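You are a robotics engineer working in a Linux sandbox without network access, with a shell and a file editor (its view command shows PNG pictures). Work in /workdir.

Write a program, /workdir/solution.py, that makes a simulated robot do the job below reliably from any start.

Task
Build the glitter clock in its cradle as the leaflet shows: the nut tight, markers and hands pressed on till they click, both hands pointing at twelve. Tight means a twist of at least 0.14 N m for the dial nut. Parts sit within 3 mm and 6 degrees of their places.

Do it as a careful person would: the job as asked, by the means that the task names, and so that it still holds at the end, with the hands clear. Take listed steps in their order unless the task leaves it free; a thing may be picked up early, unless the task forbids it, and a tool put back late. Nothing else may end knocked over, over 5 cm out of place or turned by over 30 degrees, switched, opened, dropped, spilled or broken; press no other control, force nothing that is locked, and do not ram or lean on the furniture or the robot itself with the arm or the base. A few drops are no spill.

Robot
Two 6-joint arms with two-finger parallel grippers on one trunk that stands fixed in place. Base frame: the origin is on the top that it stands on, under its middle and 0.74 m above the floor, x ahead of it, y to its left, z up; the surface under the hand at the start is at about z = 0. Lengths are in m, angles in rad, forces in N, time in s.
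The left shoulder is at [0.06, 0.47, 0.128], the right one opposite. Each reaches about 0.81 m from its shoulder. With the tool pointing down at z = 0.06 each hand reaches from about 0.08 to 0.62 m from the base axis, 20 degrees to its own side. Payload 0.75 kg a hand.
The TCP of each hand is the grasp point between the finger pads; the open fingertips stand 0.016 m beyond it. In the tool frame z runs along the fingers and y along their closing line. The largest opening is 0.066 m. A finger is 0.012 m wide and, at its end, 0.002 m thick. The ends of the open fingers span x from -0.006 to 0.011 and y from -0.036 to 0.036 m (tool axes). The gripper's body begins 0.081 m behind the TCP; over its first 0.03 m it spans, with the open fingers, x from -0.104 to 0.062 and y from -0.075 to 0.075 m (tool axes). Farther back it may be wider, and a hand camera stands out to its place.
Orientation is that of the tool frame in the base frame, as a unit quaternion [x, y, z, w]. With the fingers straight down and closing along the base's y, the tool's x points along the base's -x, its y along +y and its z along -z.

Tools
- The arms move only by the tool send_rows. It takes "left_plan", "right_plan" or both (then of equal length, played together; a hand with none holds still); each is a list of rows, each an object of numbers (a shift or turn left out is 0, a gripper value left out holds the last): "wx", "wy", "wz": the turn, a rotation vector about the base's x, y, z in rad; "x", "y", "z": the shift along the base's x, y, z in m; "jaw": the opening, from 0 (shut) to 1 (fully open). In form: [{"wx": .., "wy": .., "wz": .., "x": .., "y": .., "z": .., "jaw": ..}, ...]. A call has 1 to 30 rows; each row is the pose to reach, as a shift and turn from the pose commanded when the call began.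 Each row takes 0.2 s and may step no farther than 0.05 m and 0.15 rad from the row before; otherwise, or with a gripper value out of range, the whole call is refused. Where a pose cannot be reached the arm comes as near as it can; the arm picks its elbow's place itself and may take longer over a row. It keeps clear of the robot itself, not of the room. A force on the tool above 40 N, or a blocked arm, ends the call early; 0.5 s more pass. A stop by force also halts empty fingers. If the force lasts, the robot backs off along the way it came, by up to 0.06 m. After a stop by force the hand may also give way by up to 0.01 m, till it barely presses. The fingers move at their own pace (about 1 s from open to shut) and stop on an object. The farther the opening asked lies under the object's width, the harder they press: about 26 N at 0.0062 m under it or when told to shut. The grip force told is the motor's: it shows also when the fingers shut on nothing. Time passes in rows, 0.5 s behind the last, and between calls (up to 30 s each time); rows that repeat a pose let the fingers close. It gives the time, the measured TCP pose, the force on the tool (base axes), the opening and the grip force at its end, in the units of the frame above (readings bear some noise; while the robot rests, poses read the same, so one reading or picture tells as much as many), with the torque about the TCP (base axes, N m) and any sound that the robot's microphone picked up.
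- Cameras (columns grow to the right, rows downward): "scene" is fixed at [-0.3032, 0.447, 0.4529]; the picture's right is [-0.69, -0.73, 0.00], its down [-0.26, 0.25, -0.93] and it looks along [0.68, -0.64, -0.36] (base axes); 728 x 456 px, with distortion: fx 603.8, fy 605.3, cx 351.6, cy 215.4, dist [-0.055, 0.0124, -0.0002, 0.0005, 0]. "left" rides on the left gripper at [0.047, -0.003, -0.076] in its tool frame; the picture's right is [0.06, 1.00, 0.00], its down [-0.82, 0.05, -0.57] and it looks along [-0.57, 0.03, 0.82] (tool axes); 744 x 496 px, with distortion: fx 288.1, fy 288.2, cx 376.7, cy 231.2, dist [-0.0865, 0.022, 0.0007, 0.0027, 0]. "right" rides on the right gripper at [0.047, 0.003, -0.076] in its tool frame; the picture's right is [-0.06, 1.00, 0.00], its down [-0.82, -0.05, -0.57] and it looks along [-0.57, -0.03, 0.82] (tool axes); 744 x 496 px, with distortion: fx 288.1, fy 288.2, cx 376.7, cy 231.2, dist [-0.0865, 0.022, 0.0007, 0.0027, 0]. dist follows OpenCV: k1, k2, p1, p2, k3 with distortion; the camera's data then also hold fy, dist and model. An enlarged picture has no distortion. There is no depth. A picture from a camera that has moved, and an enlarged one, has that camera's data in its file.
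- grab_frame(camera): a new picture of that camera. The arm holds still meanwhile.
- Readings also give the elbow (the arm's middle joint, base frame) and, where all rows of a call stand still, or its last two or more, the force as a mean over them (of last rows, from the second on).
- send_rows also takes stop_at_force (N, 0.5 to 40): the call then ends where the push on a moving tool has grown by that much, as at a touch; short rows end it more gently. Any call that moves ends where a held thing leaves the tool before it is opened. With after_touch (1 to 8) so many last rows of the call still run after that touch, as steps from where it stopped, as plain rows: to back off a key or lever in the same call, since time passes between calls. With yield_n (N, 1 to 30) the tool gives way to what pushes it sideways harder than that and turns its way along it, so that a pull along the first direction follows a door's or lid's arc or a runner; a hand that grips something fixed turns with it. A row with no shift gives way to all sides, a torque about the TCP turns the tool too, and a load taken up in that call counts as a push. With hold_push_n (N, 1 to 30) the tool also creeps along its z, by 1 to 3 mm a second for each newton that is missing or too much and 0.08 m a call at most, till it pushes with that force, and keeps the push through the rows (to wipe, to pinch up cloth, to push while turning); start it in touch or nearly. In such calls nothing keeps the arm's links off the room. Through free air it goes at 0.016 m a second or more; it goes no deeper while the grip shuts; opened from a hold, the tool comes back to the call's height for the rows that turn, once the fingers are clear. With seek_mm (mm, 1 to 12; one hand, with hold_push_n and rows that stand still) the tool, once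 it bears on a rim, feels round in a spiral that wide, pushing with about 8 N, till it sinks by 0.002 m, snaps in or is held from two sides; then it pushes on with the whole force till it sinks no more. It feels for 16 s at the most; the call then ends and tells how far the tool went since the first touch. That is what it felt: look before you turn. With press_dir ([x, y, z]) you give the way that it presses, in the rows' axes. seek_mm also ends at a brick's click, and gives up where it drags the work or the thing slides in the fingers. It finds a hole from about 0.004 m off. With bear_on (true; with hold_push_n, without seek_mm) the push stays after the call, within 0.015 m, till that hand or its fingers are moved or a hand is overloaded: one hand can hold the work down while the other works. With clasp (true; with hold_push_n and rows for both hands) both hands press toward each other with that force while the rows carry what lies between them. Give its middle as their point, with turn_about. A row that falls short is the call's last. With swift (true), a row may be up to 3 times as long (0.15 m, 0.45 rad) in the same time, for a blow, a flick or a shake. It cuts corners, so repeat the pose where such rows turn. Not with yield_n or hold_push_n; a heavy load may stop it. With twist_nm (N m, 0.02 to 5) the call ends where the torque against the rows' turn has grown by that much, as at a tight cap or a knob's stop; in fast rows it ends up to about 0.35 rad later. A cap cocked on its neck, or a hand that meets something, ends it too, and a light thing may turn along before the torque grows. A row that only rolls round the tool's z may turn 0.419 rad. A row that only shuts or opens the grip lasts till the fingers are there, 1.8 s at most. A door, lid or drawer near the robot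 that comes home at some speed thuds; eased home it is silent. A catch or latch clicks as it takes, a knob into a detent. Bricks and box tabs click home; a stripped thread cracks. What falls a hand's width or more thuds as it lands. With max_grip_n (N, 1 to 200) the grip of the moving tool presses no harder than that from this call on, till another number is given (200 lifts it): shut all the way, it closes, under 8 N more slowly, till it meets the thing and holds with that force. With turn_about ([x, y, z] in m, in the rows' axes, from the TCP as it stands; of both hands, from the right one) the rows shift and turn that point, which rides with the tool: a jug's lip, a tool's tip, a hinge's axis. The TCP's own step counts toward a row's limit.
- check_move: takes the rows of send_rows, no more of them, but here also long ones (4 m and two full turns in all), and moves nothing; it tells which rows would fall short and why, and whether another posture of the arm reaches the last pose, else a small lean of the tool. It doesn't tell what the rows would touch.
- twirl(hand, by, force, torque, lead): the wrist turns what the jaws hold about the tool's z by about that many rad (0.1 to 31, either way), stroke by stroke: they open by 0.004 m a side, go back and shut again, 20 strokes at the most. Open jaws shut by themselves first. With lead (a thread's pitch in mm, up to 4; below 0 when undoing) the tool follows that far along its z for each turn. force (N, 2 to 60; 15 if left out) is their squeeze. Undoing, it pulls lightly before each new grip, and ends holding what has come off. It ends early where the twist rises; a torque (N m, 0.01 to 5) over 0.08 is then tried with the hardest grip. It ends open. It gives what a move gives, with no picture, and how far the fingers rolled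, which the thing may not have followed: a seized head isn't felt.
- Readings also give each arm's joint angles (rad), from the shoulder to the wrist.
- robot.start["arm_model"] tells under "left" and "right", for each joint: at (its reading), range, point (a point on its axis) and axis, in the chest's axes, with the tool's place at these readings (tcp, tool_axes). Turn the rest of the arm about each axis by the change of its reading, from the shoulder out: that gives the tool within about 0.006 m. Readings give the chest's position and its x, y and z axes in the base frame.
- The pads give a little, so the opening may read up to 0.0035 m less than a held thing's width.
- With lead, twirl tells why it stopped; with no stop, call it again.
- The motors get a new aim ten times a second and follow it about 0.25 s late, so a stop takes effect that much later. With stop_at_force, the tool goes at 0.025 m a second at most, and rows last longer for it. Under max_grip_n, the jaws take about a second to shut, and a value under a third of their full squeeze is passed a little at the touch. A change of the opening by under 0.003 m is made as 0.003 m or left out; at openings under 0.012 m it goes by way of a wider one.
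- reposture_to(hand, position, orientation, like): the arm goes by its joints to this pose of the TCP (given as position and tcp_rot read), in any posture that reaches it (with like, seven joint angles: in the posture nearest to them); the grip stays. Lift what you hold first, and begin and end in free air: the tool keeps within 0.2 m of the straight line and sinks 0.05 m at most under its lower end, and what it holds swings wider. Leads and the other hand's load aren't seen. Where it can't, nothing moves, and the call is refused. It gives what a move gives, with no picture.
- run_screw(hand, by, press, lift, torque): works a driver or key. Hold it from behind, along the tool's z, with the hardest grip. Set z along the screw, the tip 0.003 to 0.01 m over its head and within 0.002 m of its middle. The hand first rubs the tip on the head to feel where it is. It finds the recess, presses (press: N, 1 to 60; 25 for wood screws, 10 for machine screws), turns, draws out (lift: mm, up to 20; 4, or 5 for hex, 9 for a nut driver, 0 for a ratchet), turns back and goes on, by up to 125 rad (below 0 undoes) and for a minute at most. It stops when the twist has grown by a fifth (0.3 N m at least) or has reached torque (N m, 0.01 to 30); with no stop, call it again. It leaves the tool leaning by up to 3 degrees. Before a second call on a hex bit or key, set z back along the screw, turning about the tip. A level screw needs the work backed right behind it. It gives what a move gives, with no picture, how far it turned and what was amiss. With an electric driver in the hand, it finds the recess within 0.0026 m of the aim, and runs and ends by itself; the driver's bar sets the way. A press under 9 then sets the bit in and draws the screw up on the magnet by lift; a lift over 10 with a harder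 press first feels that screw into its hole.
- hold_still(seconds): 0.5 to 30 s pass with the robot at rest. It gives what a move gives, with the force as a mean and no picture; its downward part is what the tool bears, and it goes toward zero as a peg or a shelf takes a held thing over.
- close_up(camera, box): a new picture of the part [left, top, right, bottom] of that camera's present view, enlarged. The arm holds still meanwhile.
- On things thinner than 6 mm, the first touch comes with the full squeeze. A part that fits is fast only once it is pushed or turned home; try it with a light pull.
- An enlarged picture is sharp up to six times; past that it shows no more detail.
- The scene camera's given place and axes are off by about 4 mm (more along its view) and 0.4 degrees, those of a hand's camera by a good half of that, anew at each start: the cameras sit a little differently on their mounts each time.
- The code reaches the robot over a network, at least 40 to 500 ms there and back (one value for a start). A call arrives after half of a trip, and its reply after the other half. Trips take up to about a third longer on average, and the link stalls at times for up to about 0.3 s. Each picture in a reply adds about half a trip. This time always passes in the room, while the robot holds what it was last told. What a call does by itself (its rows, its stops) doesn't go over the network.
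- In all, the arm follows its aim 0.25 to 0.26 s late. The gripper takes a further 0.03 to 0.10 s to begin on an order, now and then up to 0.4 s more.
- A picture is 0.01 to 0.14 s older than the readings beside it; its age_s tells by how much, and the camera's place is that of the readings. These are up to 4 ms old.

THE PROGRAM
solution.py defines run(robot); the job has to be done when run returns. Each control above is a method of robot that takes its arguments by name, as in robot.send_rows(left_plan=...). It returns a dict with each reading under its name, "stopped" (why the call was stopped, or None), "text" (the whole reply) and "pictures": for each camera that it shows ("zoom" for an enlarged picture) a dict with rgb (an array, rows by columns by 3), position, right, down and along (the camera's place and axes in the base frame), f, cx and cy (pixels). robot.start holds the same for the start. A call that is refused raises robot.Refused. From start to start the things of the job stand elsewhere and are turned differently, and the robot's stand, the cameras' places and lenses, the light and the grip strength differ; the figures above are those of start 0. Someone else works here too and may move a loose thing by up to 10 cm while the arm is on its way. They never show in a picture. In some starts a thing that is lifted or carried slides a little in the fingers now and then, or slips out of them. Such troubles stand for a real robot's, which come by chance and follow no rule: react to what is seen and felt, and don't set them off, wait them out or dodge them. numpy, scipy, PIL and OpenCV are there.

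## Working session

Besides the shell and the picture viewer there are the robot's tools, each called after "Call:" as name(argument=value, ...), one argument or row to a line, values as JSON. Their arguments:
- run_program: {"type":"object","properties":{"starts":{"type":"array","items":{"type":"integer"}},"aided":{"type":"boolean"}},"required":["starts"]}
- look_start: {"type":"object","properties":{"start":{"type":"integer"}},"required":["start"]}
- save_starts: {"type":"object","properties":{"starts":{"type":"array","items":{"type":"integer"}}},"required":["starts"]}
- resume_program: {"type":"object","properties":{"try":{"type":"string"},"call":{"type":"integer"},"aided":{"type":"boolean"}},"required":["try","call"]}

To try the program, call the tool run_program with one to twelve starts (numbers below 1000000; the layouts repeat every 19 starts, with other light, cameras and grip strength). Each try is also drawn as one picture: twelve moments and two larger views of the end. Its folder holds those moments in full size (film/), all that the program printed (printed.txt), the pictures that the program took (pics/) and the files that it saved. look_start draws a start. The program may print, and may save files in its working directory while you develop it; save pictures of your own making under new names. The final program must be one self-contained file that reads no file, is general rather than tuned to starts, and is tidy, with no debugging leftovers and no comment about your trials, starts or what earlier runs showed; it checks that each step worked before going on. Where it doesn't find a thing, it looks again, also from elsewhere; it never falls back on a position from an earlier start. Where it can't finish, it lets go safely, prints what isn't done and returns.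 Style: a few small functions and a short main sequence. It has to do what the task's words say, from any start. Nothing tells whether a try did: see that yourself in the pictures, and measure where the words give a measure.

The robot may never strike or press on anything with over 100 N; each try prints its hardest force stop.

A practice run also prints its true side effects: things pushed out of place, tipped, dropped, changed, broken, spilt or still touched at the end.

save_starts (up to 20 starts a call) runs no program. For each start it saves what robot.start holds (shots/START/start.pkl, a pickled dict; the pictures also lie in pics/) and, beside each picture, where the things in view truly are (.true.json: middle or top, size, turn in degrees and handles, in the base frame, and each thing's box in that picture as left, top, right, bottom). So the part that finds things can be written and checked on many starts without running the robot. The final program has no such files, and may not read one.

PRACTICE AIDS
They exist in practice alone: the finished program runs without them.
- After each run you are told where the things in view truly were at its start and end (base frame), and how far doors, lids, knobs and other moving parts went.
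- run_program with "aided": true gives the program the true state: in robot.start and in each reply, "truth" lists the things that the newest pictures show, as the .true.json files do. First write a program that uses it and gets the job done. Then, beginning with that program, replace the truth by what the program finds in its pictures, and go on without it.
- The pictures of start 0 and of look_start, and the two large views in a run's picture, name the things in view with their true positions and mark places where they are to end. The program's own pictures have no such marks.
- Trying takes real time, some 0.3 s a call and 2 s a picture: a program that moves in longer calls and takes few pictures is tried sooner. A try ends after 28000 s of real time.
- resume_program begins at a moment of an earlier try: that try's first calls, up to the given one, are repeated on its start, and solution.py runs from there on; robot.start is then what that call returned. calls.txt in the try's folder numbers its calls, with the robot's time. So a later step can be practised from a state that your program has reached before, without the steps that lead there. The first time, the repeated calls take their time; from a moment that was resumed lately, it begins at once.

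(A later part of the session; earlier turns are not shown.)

```bash
cd /workdir; cat dev/src/b_vision.py
```

```text
from a_geom import *  # DEV


# ---------------------------------------------------------------- pictures and colours

def camera_pose(data):
    axes = np.array([data["right"], data["down"], data["along"]]).T
    return pose(data["position"], Rotation.from_matrix(axes).as_matrix())


def ramp(value, low, high):
    return np.clip((value - low) / (high - low), 0, 1)


# How much a colour looks like a material. Its arguments are logarithms, all zero for the bare table.
def green(red, blue, light):
    return ramp(-red, 0.12, 0.28) * ramp(blue, 0.5, 0.3) * ramp(light, -1.5, -1.1)


def brown(red, blue, light):
    return ramp(red, 0.1, 0.24) * ramp(red + 0.3 * blue, 0.0, 0.1) * ramp(blue, 0.1, -0.05)


def gold(red, blue, light):
    return ramp(blue, -0.2, -0.5) * ramp(red + 0.3 * blue, 0.1, 0.0)


def black(red, blue, light):
    return ramp(light - 2.5 * np.clip(blue, 0, 0.2), -0.65, -1.15) * ramp(blue, -0.5, -0.25)


def pale(red, blue, light):
    return ramp(blue + 0.4 * red, 0.04, 0.12) * ramp(blue, 0.9, 0.7) * ramp(light, -1.5, -1.1)


def navy(red, blue, light):
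    return ramp(blue, 0.6, 0.8)


def table(red, blue, light):
    return ramp(np.hypot(red, blue), 0.14, 0.08) * ramp(light, -1.3, -0.9)


class Picture:
    """A picture with its camera's true pose and the colour that the table has in that camera."""

    def __init__(self, data, camera, tint=(1, 1, 1), fingers=()):
        self.rgb = cv2.GaussianBlur(data["rgb"].astype(np.float32), (0, 0), 0.8)
        self.size = np.array(self.rgb.shape[1::-1])
        self.focal = np.array([data["f"], data.get("fy", data["f"])])
        self.centre = np.array([data["cx"], data["cy"]])
        self.lens = np.array(data.get("dist", np.zeros(5)), float)
        self.camera = camera
        self.white = np.array(tint) * np.percentile(self.rgb[::8, ::8, 1], 80)
        self.clear = np.ones(self.rgb.shape[:2], np.uint8)
        for finger in fingers:
            cv2.fillConvexPoly(self.clear, cv2.convexHull(self.project(finger).astype(np.int32)), 0)

    def project(self, points):
        local = (points - self.camera[:3, 3]) @ self.camera[:3, :3]
        flat = local[..., :2] / np.maximum(local[..., 2:], 0.005)
        square = np.minimum((flat ** 2).sum(-1, keepdims=True), 4)
        k1, k2, p1, p2 = self.lens[:4]
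        skew = np.array([p2, p1])
        bent = flat * (1 + square * (k1 + square * k2) + 2 * (flat @ skew)[..., None]) + square * skew
        return bent * self.focal + self.centre

    def on_level(self, pixels, height):
        """Where the rays of these pixels meet a level plane."""
        matrix = np.array([[self.focal[0], 0, self.centre[0]], [0, self.focal[1], self.centre[1]], [0, 0, 1]])
        flat = cv2.undistortPoints(np.array(pixels, float).reshape(-1, 1, 2), matrix, self.lens)[:, 0]
        rays = np.c_[flat, np.ones(len(flat))] @ self.camera[:3, :3].T
        return self.camera[:3, 3] + rays * (height - self.camera[2, 3]) / np.minimum(rays[:, 2:], -0.01)

    def sample(self, pixels):
        return cv2.remap(self.rgb, pixels.astype(np.float32), None, cv2.INTER_LINEAR)

    def shows(self, pixels):
        """Which pixels lie in the picture, clear of the fingers."""
        spots = np.clip(pixels, 0, self.size - 1)
        return (spots == pixels).all(-1) & (self.clear[spots[..., 1].astype(int), spots[..., 0].astype(int)] > 0)

    def likeness(self, material, rgb=None):
        logs = np.log(((self.rgb if rgb is None else rgb) + 3) / (self.white + 3).astype(np.float32))
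        return material(logs[..., 0] - logs[..., 1], logs[..., 2] - logs[..., 1], logs[..., 1])

    def pixels_per_metre(self, point):
        return self.focal[0] / max((point - self.camera[:3, 3]) @ self.camera[:3, 2], 0.01)


# ---------------------------------------------------------------- shapes of the parts (sizes in mm)

def lathe(*profile, at=(0, 0), sides=32):
    """Points of a round solid from (radius, height) pairs."""
    angles = np.arange(sides) * 2 * np.pi / sides
    return MM * np.array([(at[0] + radius * np.cos(a), at[1] + radius * np.sin(a), z)
                          for radius, z in profile for a in angles])


def slab(width, length, corner, heights, at=(0, 0)):
    """Points of a plate with round corners."""
    points = lathe(*[(corner, z) for z in heights])
    outward = np.sign(np.round(points[:, :2], 9) + 1e-12 * points[:, 1::-1])
    points[:, :2] += MM * (outward * (width / 2 - corner, length / 2 - corner) + at)
    return points


class Shape:
    """A part: convex solids that make its outline, and closed lines marked on its top."""

    def __init__(self, name, material, solids, marks=()):
        self.name, self.material, self.solids, self.marks = name, material, solids, marks
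        self.pattern = None
        points = np.vstack(solids)
        self.radius, self.height = norm(points[:, :2], axis=1).max(), points[:, 2].max()
        self.blocks = []
        for solid in solids:
            middle, half = (solid.max(0) + solid.min(0))[:2] / 2, np.ptp(solid, axis=0)[:2] / 2
            corner = min((half.sum() - np.abs(solid[:, :2] - middle).sum(1).max()) / (2 - 2 ** 0.5), *half)
            self.blocks.append((middle, half - corner, corner, solid[:, 2].max()))

    def distance(self, points):
        """How far points in the shape's own frame are from it and from all that lies under it."""
        gaps = []
        for middle, core, corner, top in self.blocks:
            beside = norm(np.maximum(np.abs(points[..., :2] - middle) - core, 0), axis=-1) - corner
            gaps.append(outside(beside, points[..., 2] - top))
        return np.min(gaps, 0)


def outside(beside, above):
    return np.where((beside > 0) & (above > 0), np.hypot(beside, above), np.maximum(beside, above))


def marker(radius, fillet):
    top = [(radius - fillet * (1 - np.cos(a)), 16 - fillet * (1 - np.sin(a))) for a in np.linspace(0, np.pi / 2, 5)]
    return lathe((radius - 1, 0), (radius, 1), *top)


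def clock_hand(hub, length, shoulder, width):
    blade = [(side * x, y, z) for x, y in ((3.5, 5), (width, shoulder), (0.7, length))
             for side in (-1, 1) for z in (0, 3)]
    return [lathe((8, 0), (8, hub)), MM * np.array(blade)]


def socket_place(hour):
    return 66 * np.array([np.sin(hour * np.pi / 6), np.cos(hour * np.pi / 6)])


TRAY = Shape("tray", green, [slab(130, 175, 7, (6.9, 7))])
CRADLE = Shape("cradle", brown, [slab(140, 140, 9, (0, 13.7)), slab(73, 83, 3, (13, 35), at=(0, 5))]
               + [lathe((6.8, 13), (6.8, 42), at=at) for at in itertools.product((-50, 50), repeat=2)])
MOVEMENT = Shape("movement", black, [slab(56, 56, 3, (0, 16)), slab(18, 20, 3, (0, 16), at=(0, 28))])
DIAL = Shape("dial", pale, [lathe((80, 1.5), (79.8, 9.6), sides=120)],
             [lathe((7.13 if hour % 3 else 8.7, 10), at=socket_place(hour)) for hour in range(12)])
NUT = Shape("nut", gold, [lathe((10.9, 0), (10.9, 9))])
LARGE = Shape("large marker", gold, [marker(8, 4)])
SMALL = Shape("small marker", black, [marker(6.5, 4)])
HOUR_HAND = Shape("hour hand", black, clock_hand(8, 36, 26, 4.5))
MINUTE_HAND = Shape("minute hand", gold, clock_hand(8, 54, 40, 4.5))


# ---------------------------------------------------------------- fitting a shape to its edges

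def contour(picture, shape, frame, count):
    """Points on the shape's outline and marks, their outward normals in the picture, and which are marks."""
    pieces = list(shape.solids) + list(shape.marks)
    hulls = []
    for piece in pieces:
        pixels = picture.project(moved(frame, piece))
        order = cv2.convexHull(pixels.astype(np.float32), returnPoints=False)[:, 0]
        steps = np.roll(pixels[order], -1, 0) - pixels[order]
        lengths = norm(steps, axis=1) + 1e-9
        hulls.append((piece[order], pixels[order], steps[:, ::-1] * (1, -1) / lengths[:, None], lengths))
    spacing = sum(hull[3].sum() for hull in hulls) / count
    found = []
    for index, (corners, _, normals, lengths) in enumerate(hulls):
        ends = np.r_[0, np.cumsum(lengths)]
        along = np.interp(np.arange(spacing / 2, ends[-1], spacing), ends, np.arange(len(ends)))
        edge = along.astype(int)
        points = corners[edge] + (np.roll(corners, -1, 0) - corners)[edge] * (along - edge)[:, None]
        keep, is_mark = np.ones(len(points), bool), index >= len(shape.solids)
        pixels = picture.project(moved(frame, points))
        for other, (_, outer, sides, _) in enumerate(hulls[:len(shape.solids)]):
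            if other != index and not is_mark:
                keep &= (pixels @ sides.T - (outer * sides).sum(1)).max(1) > 1.5
        found.append(np.c_[points, normals[edge], np.full(len(points), is_mark)][keep])
    found = np.vstack(found)
    return found[:, :3], found[:, 3:5], found[:, 5] > 0


def find_edges(picture, material, pixels, normals, is_mark, reach):
    """How far along each normal the material ends, how clearly, and whether that spot is in view."""
    stride = max(1.0, reach / 14)
    offsets = np.arange(-17, 18) * stride
    line = pixels[:, None] + offsets[:, None] * normals[:, None]
    across = stride * normals[:, None, ::-1] * (1, -1)
    colours = np.mean([picture.sample(line + side * across) for side in (-1.5, 0, 1.5)], 0)
    like, shown = picture.likeness(material, colours), picture.shows(line)
    step = norm(colours[:, 4:-2] - colours[:, 2:-4], axis=2) / picture.white[1]
    lit = ramp(colours[:, 6:, 1] / picture.white[1], 0.15, 0.3)
    ending = np.where(is_mark[:, None], 0.5, np.clip(like[:, :-6] - like[:, 6:], 0, 1)) * lit
    score = step * ending * shown[:, 6:] * shown[:, :-6] * ramp(np.abs(offsets[3:-3]), 1.5 * reach + 1, reach / 3)
    best = score.argmax(1)[:, None]
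    near = np.clip(best + np.arange(-2, 3), 0, score.shape[1] - 1)
    peak = np.take_along_axis(step, near, 1)
    peak = np.maximum(peak - peak.max(1, keepdims=True) / 2, 0) + 1e-9
    shift = (offsets[3:-3][near] * peak).sum(1) / peak.sum(1)
    return shift, ramp(score.max(1), 0.01, 0.08), shown[:, 14] & shown[:, 20]


FACE = 10 * MM
PATTERN_STEP, PATCH = 0.3 * MM, 14


def pattern_in(picture, frame, margin=0):
    """The fine glitter pattern on the dial's face as this picture shows it; NaN where it is hidden."""
    axis = np.arange(-270 - margin, 271 + margin) * PATTERN_STEP
    face = np.stack([*np.meshgrid(axis[::10], axis[::10]), np.full((len(axis[::10]),) * 2, FACE)], -1)
    index = np.stack(np.meshgrid(*[np.arange(len(axis), dtype=np.float32) / 10] * 2), -1)
    pixels = cv2.remap(picture.project(moved(frame, face)).astype(np.float32), index, None, cv2.INTER_LINEAR)
    grey = np.log(picture.sample(pixels).mean(2) + 10)
    detail = np.clip(cv2.GaussianBlur(grey, (0, 0), 0.8) - cv2.GaussianBlur(grey, (0, 0), 5), -0.15, 0.15)
    return np.where(picture.shows(pixels), detail, np.nan)


def find_patches(picture, pattern, frame, reach):
    """Points of the dial's face, the points where their patches of pattern seem to be, and how sure that is."""
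    span = int(reach / PATTERN_STEP) + 2
    margin = 10 * (span // 10 + 1)
    seen, found = pattern_in(picture, frame, margin), []
    for row, column in itertools.product(range(PATCH + 14, 520, 22), repeat=2):
        point = (np.array([column, row]) - 270) * PATTERN_STEP
        patch = pattern[row - PATCH:row + PATCH + 1, column - PATCH:column + PATCH + 1]
        if np.isnan(patch).any() or np.isnan(seen[row + margin, column + margin]):
            continue
        window = seen[row + margin - PATCH - span:row + margin + PATCH + span + 1,
                      column + margin - PATCH - span:column + margin + PATCH + span + 1]
        score = cv2.matchTemplate(np.nan_to_num(window), patch, cv2.TM_CCOEFF_NORMED)
        i, j = np.add(np.unravel_index(score[1:-1, 1:-1].argmax(), (2 * span - 1,) * 2), 1)
        sides = np.array([[score[i, j - 1], score[i - 1, j]], [score[i, j + 1], score[i + 1, j]]])
        fraction = np.clip((sides[1] - sides[0]) / np.maximum(4 * score[i, j] - 2 * sides.sum(0), 1e-6), -1, 1)
        shifted = point + (np.array([j, i]) - span + fraction) * PATTERN_STEP
        found.append([*point, FACE, *shifted, FACE, ramp(score[i, j], 0.4, 0.65)])
    found = np.reshape(found, (-1, 7))
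    return found[:, :3], found[:, 3:6], found[:, 6]


class Fit:
    """A shape's pose fitted to pictures, searching ever less far (`reaches`, mm) round its edges or pattern.

    `slack` tells how far (mm, degrees) the shape may plausibly be from the guess, along its own axes.
    """

    def __init__(self, pictures, shape, guess, slack, reaches, count=160):
        self.pictures, self.shape, self.pose = pictures, shape, guess
        spread = np.array(slack) * np.repeat([MM, DEG], 3)
        trust = 4 if shape.pattern is None else 1
        for reach in np.array(reaches) * MM:
            rows = np.vstack([self.equations(picture, reach, count) for picture in pictures])
            slopes, gaps, clarity, shown = rows[:, :6], rows[:, 6], rows[:, 7], rows[:, 8]
            drift, change = to_vector(inv(guess) @ self.pose), np.zeros(6)
            for tolerance in np.maximum(reach / np.array([1, 2, 3, 4, 6]), 0.12 * MM):
                weights = clarity / (1 + ((gaps - slopes @ change) / tolerance) ** 2) ** 2 / (trust * tolerance) ** 2
                self.information = slopes.T * weights @ slopes
                change = np.linalg.solve(self.information + np.diag(spread ** -2.0),
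                                         slopes.T * weights @ gaps - drift / spread ** 2)
            self.pose = self.pose @ from_vector(change)
        self.support = (clarity / (1 + ((gaps - slopes @ change) / (reach / 3)) ** 4)).sum()
        self.match = self.support / max(shown.sum(), count / 5)

    def equations(self, picture, reach, count):
        scale = picture.pixels_per_metre(self.pose[:3, 3])
        if self.shape.pattern is None:
            points, normals, is_mark = contour(picture, self.shape, self.pose, count)
            pixels = picture.project(moved(self.pose, points))
            shift, clarity, shown = find_edges(picture, self.shape.material, pixels, normals, is_mark, reach * scale)
        else:
            points, found, clarity = find_patches(picture, self.shape.pattern, self.pose, reach)
            shift = (picture.project(moved(self.pose, found)) - picture.project(moved(self.pose, points))).ravel()
            normals = np.tile(np.eye(2), (len(points), 1))
            points, clarity, shown = np.repeat(points, 2, 0), np.repeat(clarity, 2), np.ones(len(shift))
        nudged = picture.project(moved(self.pose @ from_vector(np.eye(7, 6) * 1e-6), points))
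        slopes = ((nudged[:6] - nudged[6]) * normals).sum(2).T / 1e-6
        return np.c_[slopes / scale, shift / scale, clarity, shown]


def learn_pattern(pictures, frame):
    """The dial's pattern between its sockets, pooled from pictures of it in this pose."""
    views = np.ma.masked_invalid([pattern_in(picture, frame) for picture in pictures])
    pattern = np.ma.median(views, 0).filled(np.nan).astype(np.float32)
    x, y = np.meshgrid(*[np.arange(-270, 271) * PATTERN_STEP / MM] * 2)
    for middle, radius in [((0, 0), 5)] + [(socket_place(hour), 7) for hour in range(12)]:
        pattern[np.hypot(x - middle[0], y - middle[1]) < radius] = np.nan
    pattern[np.hypot(x, y) > 79] = np.nan
    return pattern


# ---------------------------------------------------------------- finding things in a wide picture

class Blob:
    """A patch of one material, measured on a level plane."""

    def __init__(self, picture, outline, height):
        self.edge = picture.on_level(outline, height)[:, :2].astype(np.float32)
        middle, sides, angle = cv2.minAreaRect(self.edge)
        self.middle, self.width, self.length = np.array(middle), min(sides), max(sides)
        self.direction = (angle + 90 * (sides[1] > sides[0])) * DEG
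        self.area = cv2.contourArea(self.edge)
        self.slant = np.arctan2(norm(self.middle - picture.camera[:2, 3]), picture.camera[2, 3] - height)
        self.whole = picture.shows(outline[:, None] + np.array([(3, 0), (-3, 0), (0, 3), (0, -3)])).all()


def blobs(picture, material, height, smallest):
    """Patches of a material that are at least `smallest` thick."""
    mask = ((picture.likeness(material) > 0.5) & (picture.clear > 0)).astype(np.uint8)
    outlines = cv2.findContours(mask, cv2.RETR_EXTERNAL, cv2.CHAIN_APPROX_NONE)[0]
    found = [Blob(picture, outline[:, 0], height) for outline in outlines if len(outline) > 16]
    return [blob for blob in found if blob.area > smallest ** 2 and blob.slant < 62 * DEG]


def table_tint(pictures):
    """The commonest colour in the upper part of these raw pictures, with green as 1."""
    rgb = np.vstack([cv2.blur(data["rgb"].astype(np.float32), (3, 3))[:170:4, ::4].reshape(-1, 3)
                     for data in pictures]) + 3
    rgb = rgb[rgb[:, 1] > np.percentile(rgb[:, 1], 30)]
    chroma = np.log(rgb[:, ::2] / rgb[:, 1:2])
    counts, reds, blues = np.histogram2d(*chroma.T, bins=[np.arange(-0.3, 0.5, 0.02), np.arange(-0.7, 0.2, 0.02)])
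    i, j = np.unravel_index(cv2.GaussianBlur(counts, (0, 0), 1).argmax(), counts.shape)
    red, blue = np.median(chroma[norm(chroma - (reds[i] + 0.01, blues[j] + 0.01), axis=1) < 0.06], 0)
    return np.exp([red, 0, blue])
```

```bash
cd /workdir; cat dev/src/c_arm.py
```

```text
from b_vision import *  # DEV


# ---------------------------------------------------------------- the arm

class Trouble(Exception):
    """A step did not work out as it should."""


FULL_OPENING = 0.066
ROW_KEYS = ("x", "y", "z", "wx", "wy", "wz")
HOME = np.array([0, 0.05, -0.1, 0, 1.62, 0])
# What the readings miss: the shoulder's place and lean, joint zeros, sag under gravity, the camera's mount.
ERROR_SPREAD = np.repeat([0.008, 0.005, 0.04, 0.015, 0.004, 0.005], [3, 2, 6, 4, 3, 3])
FRICTION, FRICTION_PER_REACH = np.array([1.5, 2, 4, 2.5, 3.5, 1]) / 1000, np.array([0, 35, 8, 0, 0, 0]) / 1000
# Cuts through a finger, in mm: z, least and greatest x, its inner and outer side beyond half the opening.
FINGER = [(0, -5.5, 5.5, 0, 2), (-5, -7.5, 6.6, 0.5, 4), (-10, -9.4, 7.7, 1, 6.3), (-16, -11.7, 9, 1.5, 9),
          (-26, -15.5, 11, 2.6, 13.3), (-36, -19.5, 13, 3.8, 17.5), (-52, -26, 16.5, 5.5, 24.5), (-72, -32, 25, 7.5, 28)]
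BODY = MM * np.array([(x, y, -97) for x in (-24, 18) for y in range(-75, 76, 25)]
                     + [(x, y, -116) for x in (-107, -83, -58) for y in (-25, 0, 25)]
                     + [(x, y, z) for x, z in ((45, -80), (60, -92)) for y in (-12, 12)]
                     + [(x, y, z) for x in (-40, 35) for y in (-40, 40) for z in (-145, -215)])


def finger_points(opening, side, margin=0.0):
    return np.array([(x * MM + np.sign(x) * margin, side * (opening / 2 + y), z * MM + margin)
                     for z, low, high, inner, outer in FINGER for x in (low, 0, high)
                     for y in (inner * MM - margin, outer * MM + margin)])


class Arm:
    """One arm. Poses given to it and by it are true ones; it turns them into readings with its error model."""

    def __init__(self, robot, side, scene):
        self.robot, self.side, self.scene = robot, side, scene
        self.shoulder = np.array([0.06, 0.47 if side == "left" else -0.47, 0.128])
        self.errors, self.tint, self.load, self.sounds = np.zeros(21), np.ones(3), np.zeros((0, 3)), ""
        self.note(robot.start)
        self.mount = inv(self.reading) @ camera_pose(robot.start["pictures"][side])

    def note(self, reply):
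        """Take over the readings of a reply; tells why the call was stopped, if it was."""
        side = self.side
        axes = Rotation.from_quat(reply[side + "_tcp_rot"]).as_matrix()
        self.reading = pose(reply[side + "_position"], axes) @ pose(TIP)
        self.joints, self.width = solve_joints(self.reading, self.shoulder), reply[side + "_width"]
        self.force, self.reply = np.array(reply[side + "_ft_force"]), reply
        return reply.get("stopped")

    def true_tool(self, joints, errors=None):
        errors = self.errors if errors is None else errors
        frames, angles = link_frames(joints, self.shoulder), joints + errors[5:11]
        for index in range(1, 5):
            lever = frames[-1][..., :3, 3] - frames[index - 1][..., :3, 3]
            angles[..., index] += errors[10 + index] * np.cross(frames[index][..., :3, LINKS[index][0]], lever)[..., 2]
        return pose(self.shoulder) @ from_vector([*errors[:5], 0]) @ link_frames(angles, np.zeros(3))[-1]

    def true_camera(self, joints, errors=None):
        errors = self.errors if errors is None else errors
        return self.true_tool(joints, errors) @ self.mount @ from_vector(errors[15:])

    @property
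    def tool(self):
        return self.true_tool(self.joints)

    def joints_for(self, tool):
        wanted = solve_joints(tool, self.shoulder)
        joints = wanted - self.errors[5:11]
        for _ in range(3):
            joints = joints + wrapped(wanted - solve_joints(self.true_tool(joints), self.shoulder))
        return joints

    def bearing(self, point):
        return np.arctan2(point[1] - self.shoulder[1], point[0] - self.shoulder[0])

    def gap(self, joints, opening, ignore=()):
        """How clear of everything the gripper, its load and the arm are in these postures."""
        points = np.vstack([finger_points(opening, -1), finger_points(opening, 1), BODY, self.load])
        frames = link_frames(joints, self.shoulder)
        elbow = (frames[1] @ pose((-UPPER_ARM[0], 0, 0)))[..., None, :3, 3]
        return np.minimum(self.scene.gap(moved(self.true_tool(joints), points), ignore),
                          self.scene.room_gap(elbow) - 0.035)

    def choose(self, tools, opening, costs=0.0, ignore=(), least=0.001, ample=0.02):
        """The index of the best of these tool poses that can be taken, or None."""
        joints = self.joints_for(tools)
        valid = np.flatnonzero(((joints > JOINT_LOW) & (joints < JOINT_HIGH)).all(-1))
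        if not len(valid):
            return None
        gaps = self.gap(joints[valid], opening, ignore)
        strain = (np.maximum(np.abs(joints[valid] - HOME) - (9, 0.8, 0.8, 0.6, 0.7, 1.6), 0) ** 2).sum(1)
        total = (costs + np.zeros(len(tools)))[valid] + strain + 4 * ramp(gaps, ample, least) ** 2
        total[gaps < least] = np.inf
        return valid[total.argmin()] if np.isfinite(total.min()) else None

    def in_steps(self, start, goal, step):
        for count in itertools.count(1):
            joints = np.linspace(start, goal, count + 1)
            tools = link_frames(joints, self.shoulder)[-1]
            moves = difference(tools[1:], tools[:-1])
            if norm(moves[:, :3], axis=1).max() < step and norm(moves[:, 3:], axis=1).max() < min(0.14, 4 * step):
                return joints[1:]

    def play(self, postures, rest, opening=None, relax=True, **options):
        """Send the arm through these postures, leading each joint by the angle that its friction swallows."""
        reach = norm(link_frames(postures[-1], np.zeros(3))[-1][:2, 3])
        friction, lead, aims = FRICTION + reach * FRICTION_PER_REACH, np.zeros(6), [self.joints]
        for before, after in zip([self.joints, *postures], postures):
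            lead = np.clip(lead + 20 * (after - before), -friction, friction)
            aims.extend(self.in_steps(aims[-1], after + lead, 0.046))
        path = link_frames(np.array(aims + aims[-1:] * rest + [postures[-1]] * relax), self.shoulder)[-1] @ pose(-TIP)
        for first in range(0, len(path) - 1, 22):
            rows = [dict(zip(ROW_KEYS, step)) for step in difference(path[first + 1:first + 23], path[first]).tolist()]
            if opening is not None:
                rows[0]["jaw"] = float(np.clip(opening / FULL_OPENING, 0, 1))
            stopped = self.note(self.robot.send_rows(**{self.side + "_plan": rows}, **options))
            if stopped:
                return stopped

    def travel(self, tool, opening=None, step=0.035, ignore=(), margin=0.015):
        """Go to a pose through free air, rising toward the home posture on the way if that is needed."""
        goal, wide = self.joints_for(tool), max(self.width, opening or 0)
        ends = np.array([self.joints, goal])
        if not np.isfinite(goal).all():
            raise Trouble("a pose is out of reach")
        end_gaps = self.gap(ends, wide, ignore)
        for blend in (0, 0.1, 0.2, 0.35, 0.6, 1):
            corners = [ends[0], *(ends + blend * (HOME - ends) * (0, 1, 1, 1, 1, 0)), goal]
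            joints = np.vstack([self.in_steps(a, b, step) for a, b in zip(corners, corners[1:]) if norm(a - b) > 0]
                               or [goal])
            probes = np.vstack([np.linspace(a, b, 12) for a, b in zip(corners, corners[1:])])
            away = norm(self.true_tool(probes)[:, None, :3, 3] - self.true_tool(ends)[:, :3, 3], axis=2)
            if (self.gap(probes, wide, ignore) > np.minimum((end_gaps - MM + away / 6).min(1), margin)).all():
                break
        stopped = self.play(joints, 3, opening)
        if stopped:
            raise Trouble(f"the {self.side} arm was stopped on its way: {stopped}")

    def glide(self, tool, step=0.01, rest=4, opening=None, **options):
        """Go straight to a near pose; tells why the arm was stopped, if it was."""
        start = self.tool
        move = to_vector(inv(start) @ tool)
        count = int(max(norm(move[:3]) / step, norm(move[3:]) / min(0.13, 10 * step))) + 1
        joints = self.joints_for(start @ from_vector(np.linspace(0, 1, count + 1)[1:, None] * move))
        if not np.isfinite(joints).all():
            raise Trouble("a pose is out of reach")
        return self.play(joints, rest, opening, **options)

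    def settle(self, tool, tolerance=0.4 * MM, tries=8):
        """Creep up to a pose until the soft joints have really got there."""
        for _ in range(tries):
            miss = difference(tool, self.tool)
            log("   settle", np.round(miss * 1e3, 1))  # DEV
            if norm(miss[:2]) < tolerance and abs(miss[2]) < 3 * tolerance and norm(miss[3:]) < 1.5 * DEG:
                return
            if self.glide(tool):
                raise Trouble("the hand met something")

    def grip(self, opening, **options):
        self.play(self.joints[None], 5, opening, **options)

    def develop(self, data):
        """The picture for a camera's data, with the camera where it truly was."""
        joints = solve_joints(camera_pose(data) @ inv(self.mount), self.shoulder)
        fingers = [moved(self.true_tool(joints), finger_points(data["opening"], side, MM)) for side in (-1, 1)]
        picture = Picture(data, self.true_camera(joints), self.tint, fingers)
        picture.data, picture.joints = data, joints
        return picture

    def picture(self, target=None, radius=None):
        """A wide picture, or an enlarged one of what lies within a radius round the target."""
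        if target is None:
            data = self.robot.grab_frame(camera=self.side)["pictures"][self.side]
        else:
            lens = Picture(self.robot.start["pictures"][self.side], self.true_camera(self.joints))
            middle, half = np.clip(lens.project(target), 40, lens.size - 40), radius * lens.pixels_per_metre(target)
            corners = np.clip(middle + np.outer((-1, 1), (1.2, 1)) * max(half, 41), 0, lens.size - 1)
            data = self.robot.close_up(camera=self.side, box=corners.astype(int).ravel().tolist())["pictures"]["zoom"]
        log_picture(self, data)  # DEV
        return self.develop({**data, "opening": self.width})

    def view(self, target, distance, yaws, slants, drops, costs=0.0, least=0.02):
        """The best tool pose that shows the target from this distance, or None.

        The line of sight has a yaw and a slant from the vertical; `drop` puts it below the picture's middle.
        """
        yaws, slants, drops, costs = (grid.ravel() for grid in np.broadcast_arrays(yaws, slants, drops, costs))
        sight = 35 * DEG + drops
        behind = np.c_[np.sin(sight), 0 * sight, -np.cos(sight)] * distance - self.mount[:3, 3]
        tools = pose(target) @ downward(self.bearing(target) + yaws, slants - sight) @ pose(behind)
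        best = self.choose(tools, FULL_OPENING, costs, least=least, ample=least + 0.02)
        return None if best is None else tools[best]
```

```bash
cd /workdir; cat dev/src/d_scene.py; cat dev/src/e_survey.py
```

```text
from c_arm import *  # DEV


# ---------------------------------------------------------------- what stands on the table

class Thing:
    def __init__(self, shape, frame):
        self.shape, self.pose = shape, frame

    @property
    def place(self):
        return self.pose[:3, 3]


TRUNK = Shape("trunk", black, [lathe((55, 0), (55, 110)), lathe((35, 0), (35, 700))])
ARM_BASE = Shape("arm base", black, [lathe((105, 0), (105, 25)), lathe((70, 0), (70, 150))])
STAND = Shape("stand", brown, [lathe((60, 0), (60, 45))])
MAP_STEP, MAP_CORNER, MAP_SIZE = 0.005, np.array([-0.3, -0.9]), (240, 340)
GROUND = np.stack([*np.meshgrid(*[MAP_CORNER[i] + MAP_STEP * np.arange(MAP_SIZE[i]) for i in (0, 1)], indexing="ij"),
                   np.zeros(MAP_SIZE)], -1)


def distance_map(blocked):
    return cv2.distanceTransform((~blocked).astype(np.uint8), cv2.DIST_L2, 5) * MAP_STEP


def look_up(ground_map, points):
    cells = np.clip(np.round((points[..., :2] - MAP_CORNER) / MAP_STEP), 0, np.array(MAP_SIZE) - 1).astype(int)
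    return ground_map[cells[..., 0], cells[..., 1]]


def without_specks(mask, size):
    return cv2.morphologyEx(mask.astype(np.uint8), cv2.MORPH_OPEN, np.ones((size, size))) > 0


class Scene:
    """The known things, and maps of the distance to the walls and leaflet, to cloth, and to all but bare table."""

    def __init__(self):
        self.fixed = [Thing(TRUNK, pose())] + [Thing(ARM_BASE, pose((0.06, y, 0))) for y in (-0.47, 0.47)]
        self.things = []
        self.room = self.cloth = self.free = np.ones(MAP_SIZE)

    def room_gap(self, points):
        leaning = points - points[..., 2:] * (0.3, 0, 0)
        return look_up(self.room, leaning).min(-1)

    def gap(self, points, ignore=()):
        """The least distance from each set of points to anything."""
        gaps = np.minimum(points[..., 2], outside(look_up(self.cloth, points) - MAP_STEP, points[..., 2] - 0.045))
        gaps = np.minimum(gaps.min(-1), self.room_gap(points) - MAP_STEP)
        low, high = points.reshape(-1, 3).min(0), points.reshape(-1, 3).max(0)
        for thing in self.fixed + self.things:
            extent = (thing.shape.radius + 0.05,) * 2 + (thing.shape.height + 0.05,)
            if thing not in ignore and (thing.place > low - extent).all() and (thing.place < high + extent).all():
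                gaps = np.minimum(gaps, thing.shape.distance(moved(inv(thing.pose), points)).min(-1))
        return gaps

    def chart(self, pictures, dial):
        """Make the maps from wide pictures."""
        bare, tall, cloth = np.zeros((3, *MAP_SIZE), bool)
        for picture in pictures:
            pixels = picture.project(GROUND)
            shown = picture.shows(pixels) & ((GROUND - picture.camera[:3, 3]) @ picture.camera[:3, 2] > 0.1)
            colours = picture.sample(pixels)
            bare |= shown & (picture.likeness(table, colours) > 0.5)
            cloth |= shown & (picture.likeness(navy, colours) > 0.5)
            over_dial = picture.on_level(pixels, dial.place[2] + FACE).reshape(GROUND.shape) - dial.place
            tall |= shown & (picture.likeness(pale, colours) > 0.5) & (norm(over_dial[..., :2], axis=-1) > 0.105)
        beyond = (GROUND[..., 0] > 0.3) & (GROUND[..., 1] < 0.1) | (GROUND[..., 0] > 0.6) | (GROUND[..., 1] < -0.55)
        tall = without_specks(cv2.morphologyEx(np.uint8(tall & ~bare & beyond), cv2.MORPH_CLOSE, np.ones((5, 5))), 15)
        tall |= tall[int((0.25 - MAP_CORNER[0]) / MAP_STEP)]
        self.room = distance_map(tall) - distance_map(~tall)
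        self.cloth = distance_map(without_specks(cloth & ~bare & (GROUND[..., 1] > 0) & (GROUND[..., 0] > 0.1), 5))
        self.free = distance_map(~bare)


# ---------------------------------------------------------------- recognising the large things

def best_fit(pictures, shape, guesses, slack, reaches, count=160):
    return max((Fit(pictures, shape, guess, slack, reaches, count) for guess in guesses), key=lambda fit: fit.match)


def twelve_direction(picture, middle):
    """The dial's yaw from its colours: it is blue at nine and red at three."""
    points = middle + MM * np.array([(x, y, 0) for x in range(-55, 56, 5) for y in range(-55, 56, 5)
                                     if np.hypot(x, y) < 55])
    pixels = picture.project(points)
    redness = picture.likeness(lambda red, blue, light: red - blue / 2, picture.sample(pixels[None]))[0]
    shown = picture.shows(pixels)
    slope = np.linalg.lstsq(np.c_[points[:, :2], np.ones(len(points))][shown], redness[shown], rcond=None)[0]
    return np.arctan2(slope[1], slope[0])


def wall_contrast(picture, frame):
    """How much brighter the wall round the cradle's pocket and notch is than the shade on its two sides."""
    x, y = np.meshgrid(np.arange(-45, 46), np.arange(-45, 52))
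    block, pocket, notch = (np.maximum(abs(x) - width / 2, abs(y - middle) - length / 2)
                            for width, length, middle in ((73, 83, 5), (57.5, 57.5, 0), (19, 40, 19)))
    beside = np.maximum(block, -np.minimum(pocket, notch))
    light = np.log(picture.sample(picture.project(moved(frame, MM * np.dstack([x, y, 35 + 0 * x]))))[..., 0] + 10)
    return light[abs(beside + 2) < 1.5].mean() - light[abs(beside - 1.5) < 1.1].mean()


def spot(picture, shape, level):
    """Fits for all that looks like this large thing in a picture, standing at this level."""
    sides = np.ptp(np.vstack(shape.solids), axis=0)[:2]
    top = level + shape.solids[0][:, 2].max()
    for blob in blobs(picture, shape.material, top, 0.6 * sides.min()):
        if blob.width < 0.75 * sides.min() or blob.length > 1.25 * sides.max() + 0.025:
            continue
        if shape is DIAL:
            yaws = [twelve_direction(picture, np.array([*blob.middle, top]))]
        else:
            yaws = blob.direction + np.arange(1, 5, 2 if shape is TRAY else 1) * np.pi / 2
        yield best_fit([picture], shape, [pose((*blob.middle, level)) @ spin(2, yaw) for yaw in yaws],
                       (15, 15, 10, 4, 4, 15), (12, 6, 3), 240)


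def levelled(frame, level):
    return pose((*frame[:2, 3], level)) @ spin(2, heading(frame))
from d_scene import *  # DEV


# ---------------------------------------------------------------- looking round and calibrating

# Where the hands look round from: bearing (degrees) and distance from the shoulder, height, pitch (degrees).
LOOKOUTS = {"right": [(-10, 0.3, 0.26, 0), (-10, 0.24, 0.2, -15), (40, 0.24, 0.2, -15), (70, 0.24, 0.2, -15),
                      (50, 0.3, 0.26, 0), (50, 0.5, 0.26, 15), (60, 0.45, 0.26, 0), (70, 0.5, 0.26, 15)],
            "left": [(-75, 0.3, 0.25, -10), (-65, 0.36, 0.25, -10), (-45, 0.4, 0.25, 0)]}
PARKING = {"right": (25, 0.27, 0.26, 0), "left": (-5, 0.26, 0.24, 0)}
# Distance, and in degrees the line of sight's yaw, its slant and how far below the picture's middle it lies.
CALIBRATION_VIEWS = [(0.26, 0, 10, 10), (0.36, 0, 30, 0), (0.25, 0, 50, 15), (0.3, -70, 20, 15), (0.2, -140, 30, 5),
                     (0.2, -40, 45, 10), (0.18, 0, 5, 15), (0.2, 40, 45, 10), (0.22, 70, 25, 10), (0.2, 140, 30, 5)]
LOOSELY, ON_TABLE = (15, 15, 10, 4, 4, 10), (10, 10, 0.3, 0.1, 0.1, 10)


def station(arm, bearing, distance, height, pitch):
    place = arm.shoulder * (1, 1, 0) + (distance * np.cos(bearing * DEG), distance * np.sin(bearing * DEG), height)
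    return pose(place) @ downward(bearing * DEG, pitch * DEG)


def look_round(arm):
    pictures = []
    for lookout in LOOKOUTS[arm.side]:
        arm.travel(station(arm, *lookout))
        pictures.append(arm.picture())
    arm.tint = table_tint([picture.data for picture in pictures])
    return [arm.develop(picture.data) for picture in pictures]


def adjust(arm, landmark, fits, freedom):
    """Find the arm's errors, and the landmark's place, that explain these fits; tells how badly they do."""
    joints = np.array([fit.pictures[0].joints for fit in fits])
    seen = np.array([inv(fit.pictures[0].camera) @ fit.pose for fit in fits])
    noise = inv([fit.information + np.eye(6) for fit in fits]) + np.diag(np.repeat([0.2 * MM, 0.0007], 3) ** 2)
    weights, start = inv(np.linalg.cholesky(noise)), landmark.pose
    spread = np.r_[ERROR_SPREAD, freedom, freedom, 10 * freedom]

    def placed(values):
        return start @ pose((*values[21:23], 0)) @ spin(2, values[23])

    def misfit(values):
        gaps = to_vector(inv(arm.true_camera(joints, values[:21]) @ seen) @ placed(values))
        return np.r_[(weights @ gaps[..., None]).ravel(), values / spread]

    result = least_squares(misfit, np.r_[arm.errors, 0, 0, 0], x_scale=spread, loss="soft_l1", f_scale=3, ftol=1e-4)
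    arm.errors, landmark.pose = result.x[:21], placed(result.x)
    log("   adjust", np.round(np.sqrt((result.fun[:-24].reshape(-1, 6) ** 2).mean(1)), 1))  # DEV
    return np.sqrt(np.mean(result.fun[:-24] ** 2))


def calibrate(arm, landmark, freedom):
    """Learn what the arm's readings miss by looking at one thing from many sides."""
    shape, fits = landmark.shape, []
    turns, shares = np.meshgrid(np.arange(-45, 46, 15), (1, 0.75, 0.5))
    for distance, yaw, slant, drop in CALIBRATION_VIEWS:
        top = landmark.place + (0, 0, shape.height)
        tool = arm.view(top, distance, (yaw + turns) * DEG, slant * shares * DEG, drop * DEG,
                        (turns / 30) ** 2 + 3 * (1 - shares), least=0.03)
        if tool is None:
            continue
        arm.travel(tool, margin=0.03)
        picture = arm.picture(top, shape.radius + 0.025)
        guesses = [fit.pose for fit in spot(picture, shape, landmark.place[2])
                   if abs(heading(inv(landmark.pose) @ fit.pose)) < 0.25]
        fit = best_fit([picture], shape, [landmark.pose] + guesses, LOOSELY, (12, 6, 3, 1.5, 1), 320)
        log("  view", np.round(to_vector(inv(landmark.pose) @ fit.pose) * 1e3, 1), round(fit.match, 2))  # DEV
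        if fit.match > 0.3:
            fits.append(fit)
            misfit = adjust(arm, landmark, fits, freedom)
    if len(fits) < 5 or misfit > 2:
        raise Trouble(f"the {arm.side} arm's views of the {shape.name} do not agree")
    return [fit.pictures[0] for fit in fits]


def learn_dial(arm, dial, pictures):
    """Learn the dial's glitter pattern, and with it refine the arm's errors."""
    for count in (1, len(pictures)):
        pictures, DIAL.pattern = [arm.develop(picture.data) for picture in pictures], None
        dial.pose = Fit(pictures, DIAL, dial.pose, (2, 2, 0.01, 0.01, 0.01, 2), (2, 1, 0.7), 320).pose
        DIAL.pattern = learn_pattern(pictures[:count], dial.pose)
        adjust(arm, dial, [Fit([picture], DIAL, dial.pose, LOOSELY, (3, 1)) for picture in pictures], 0.01)
```

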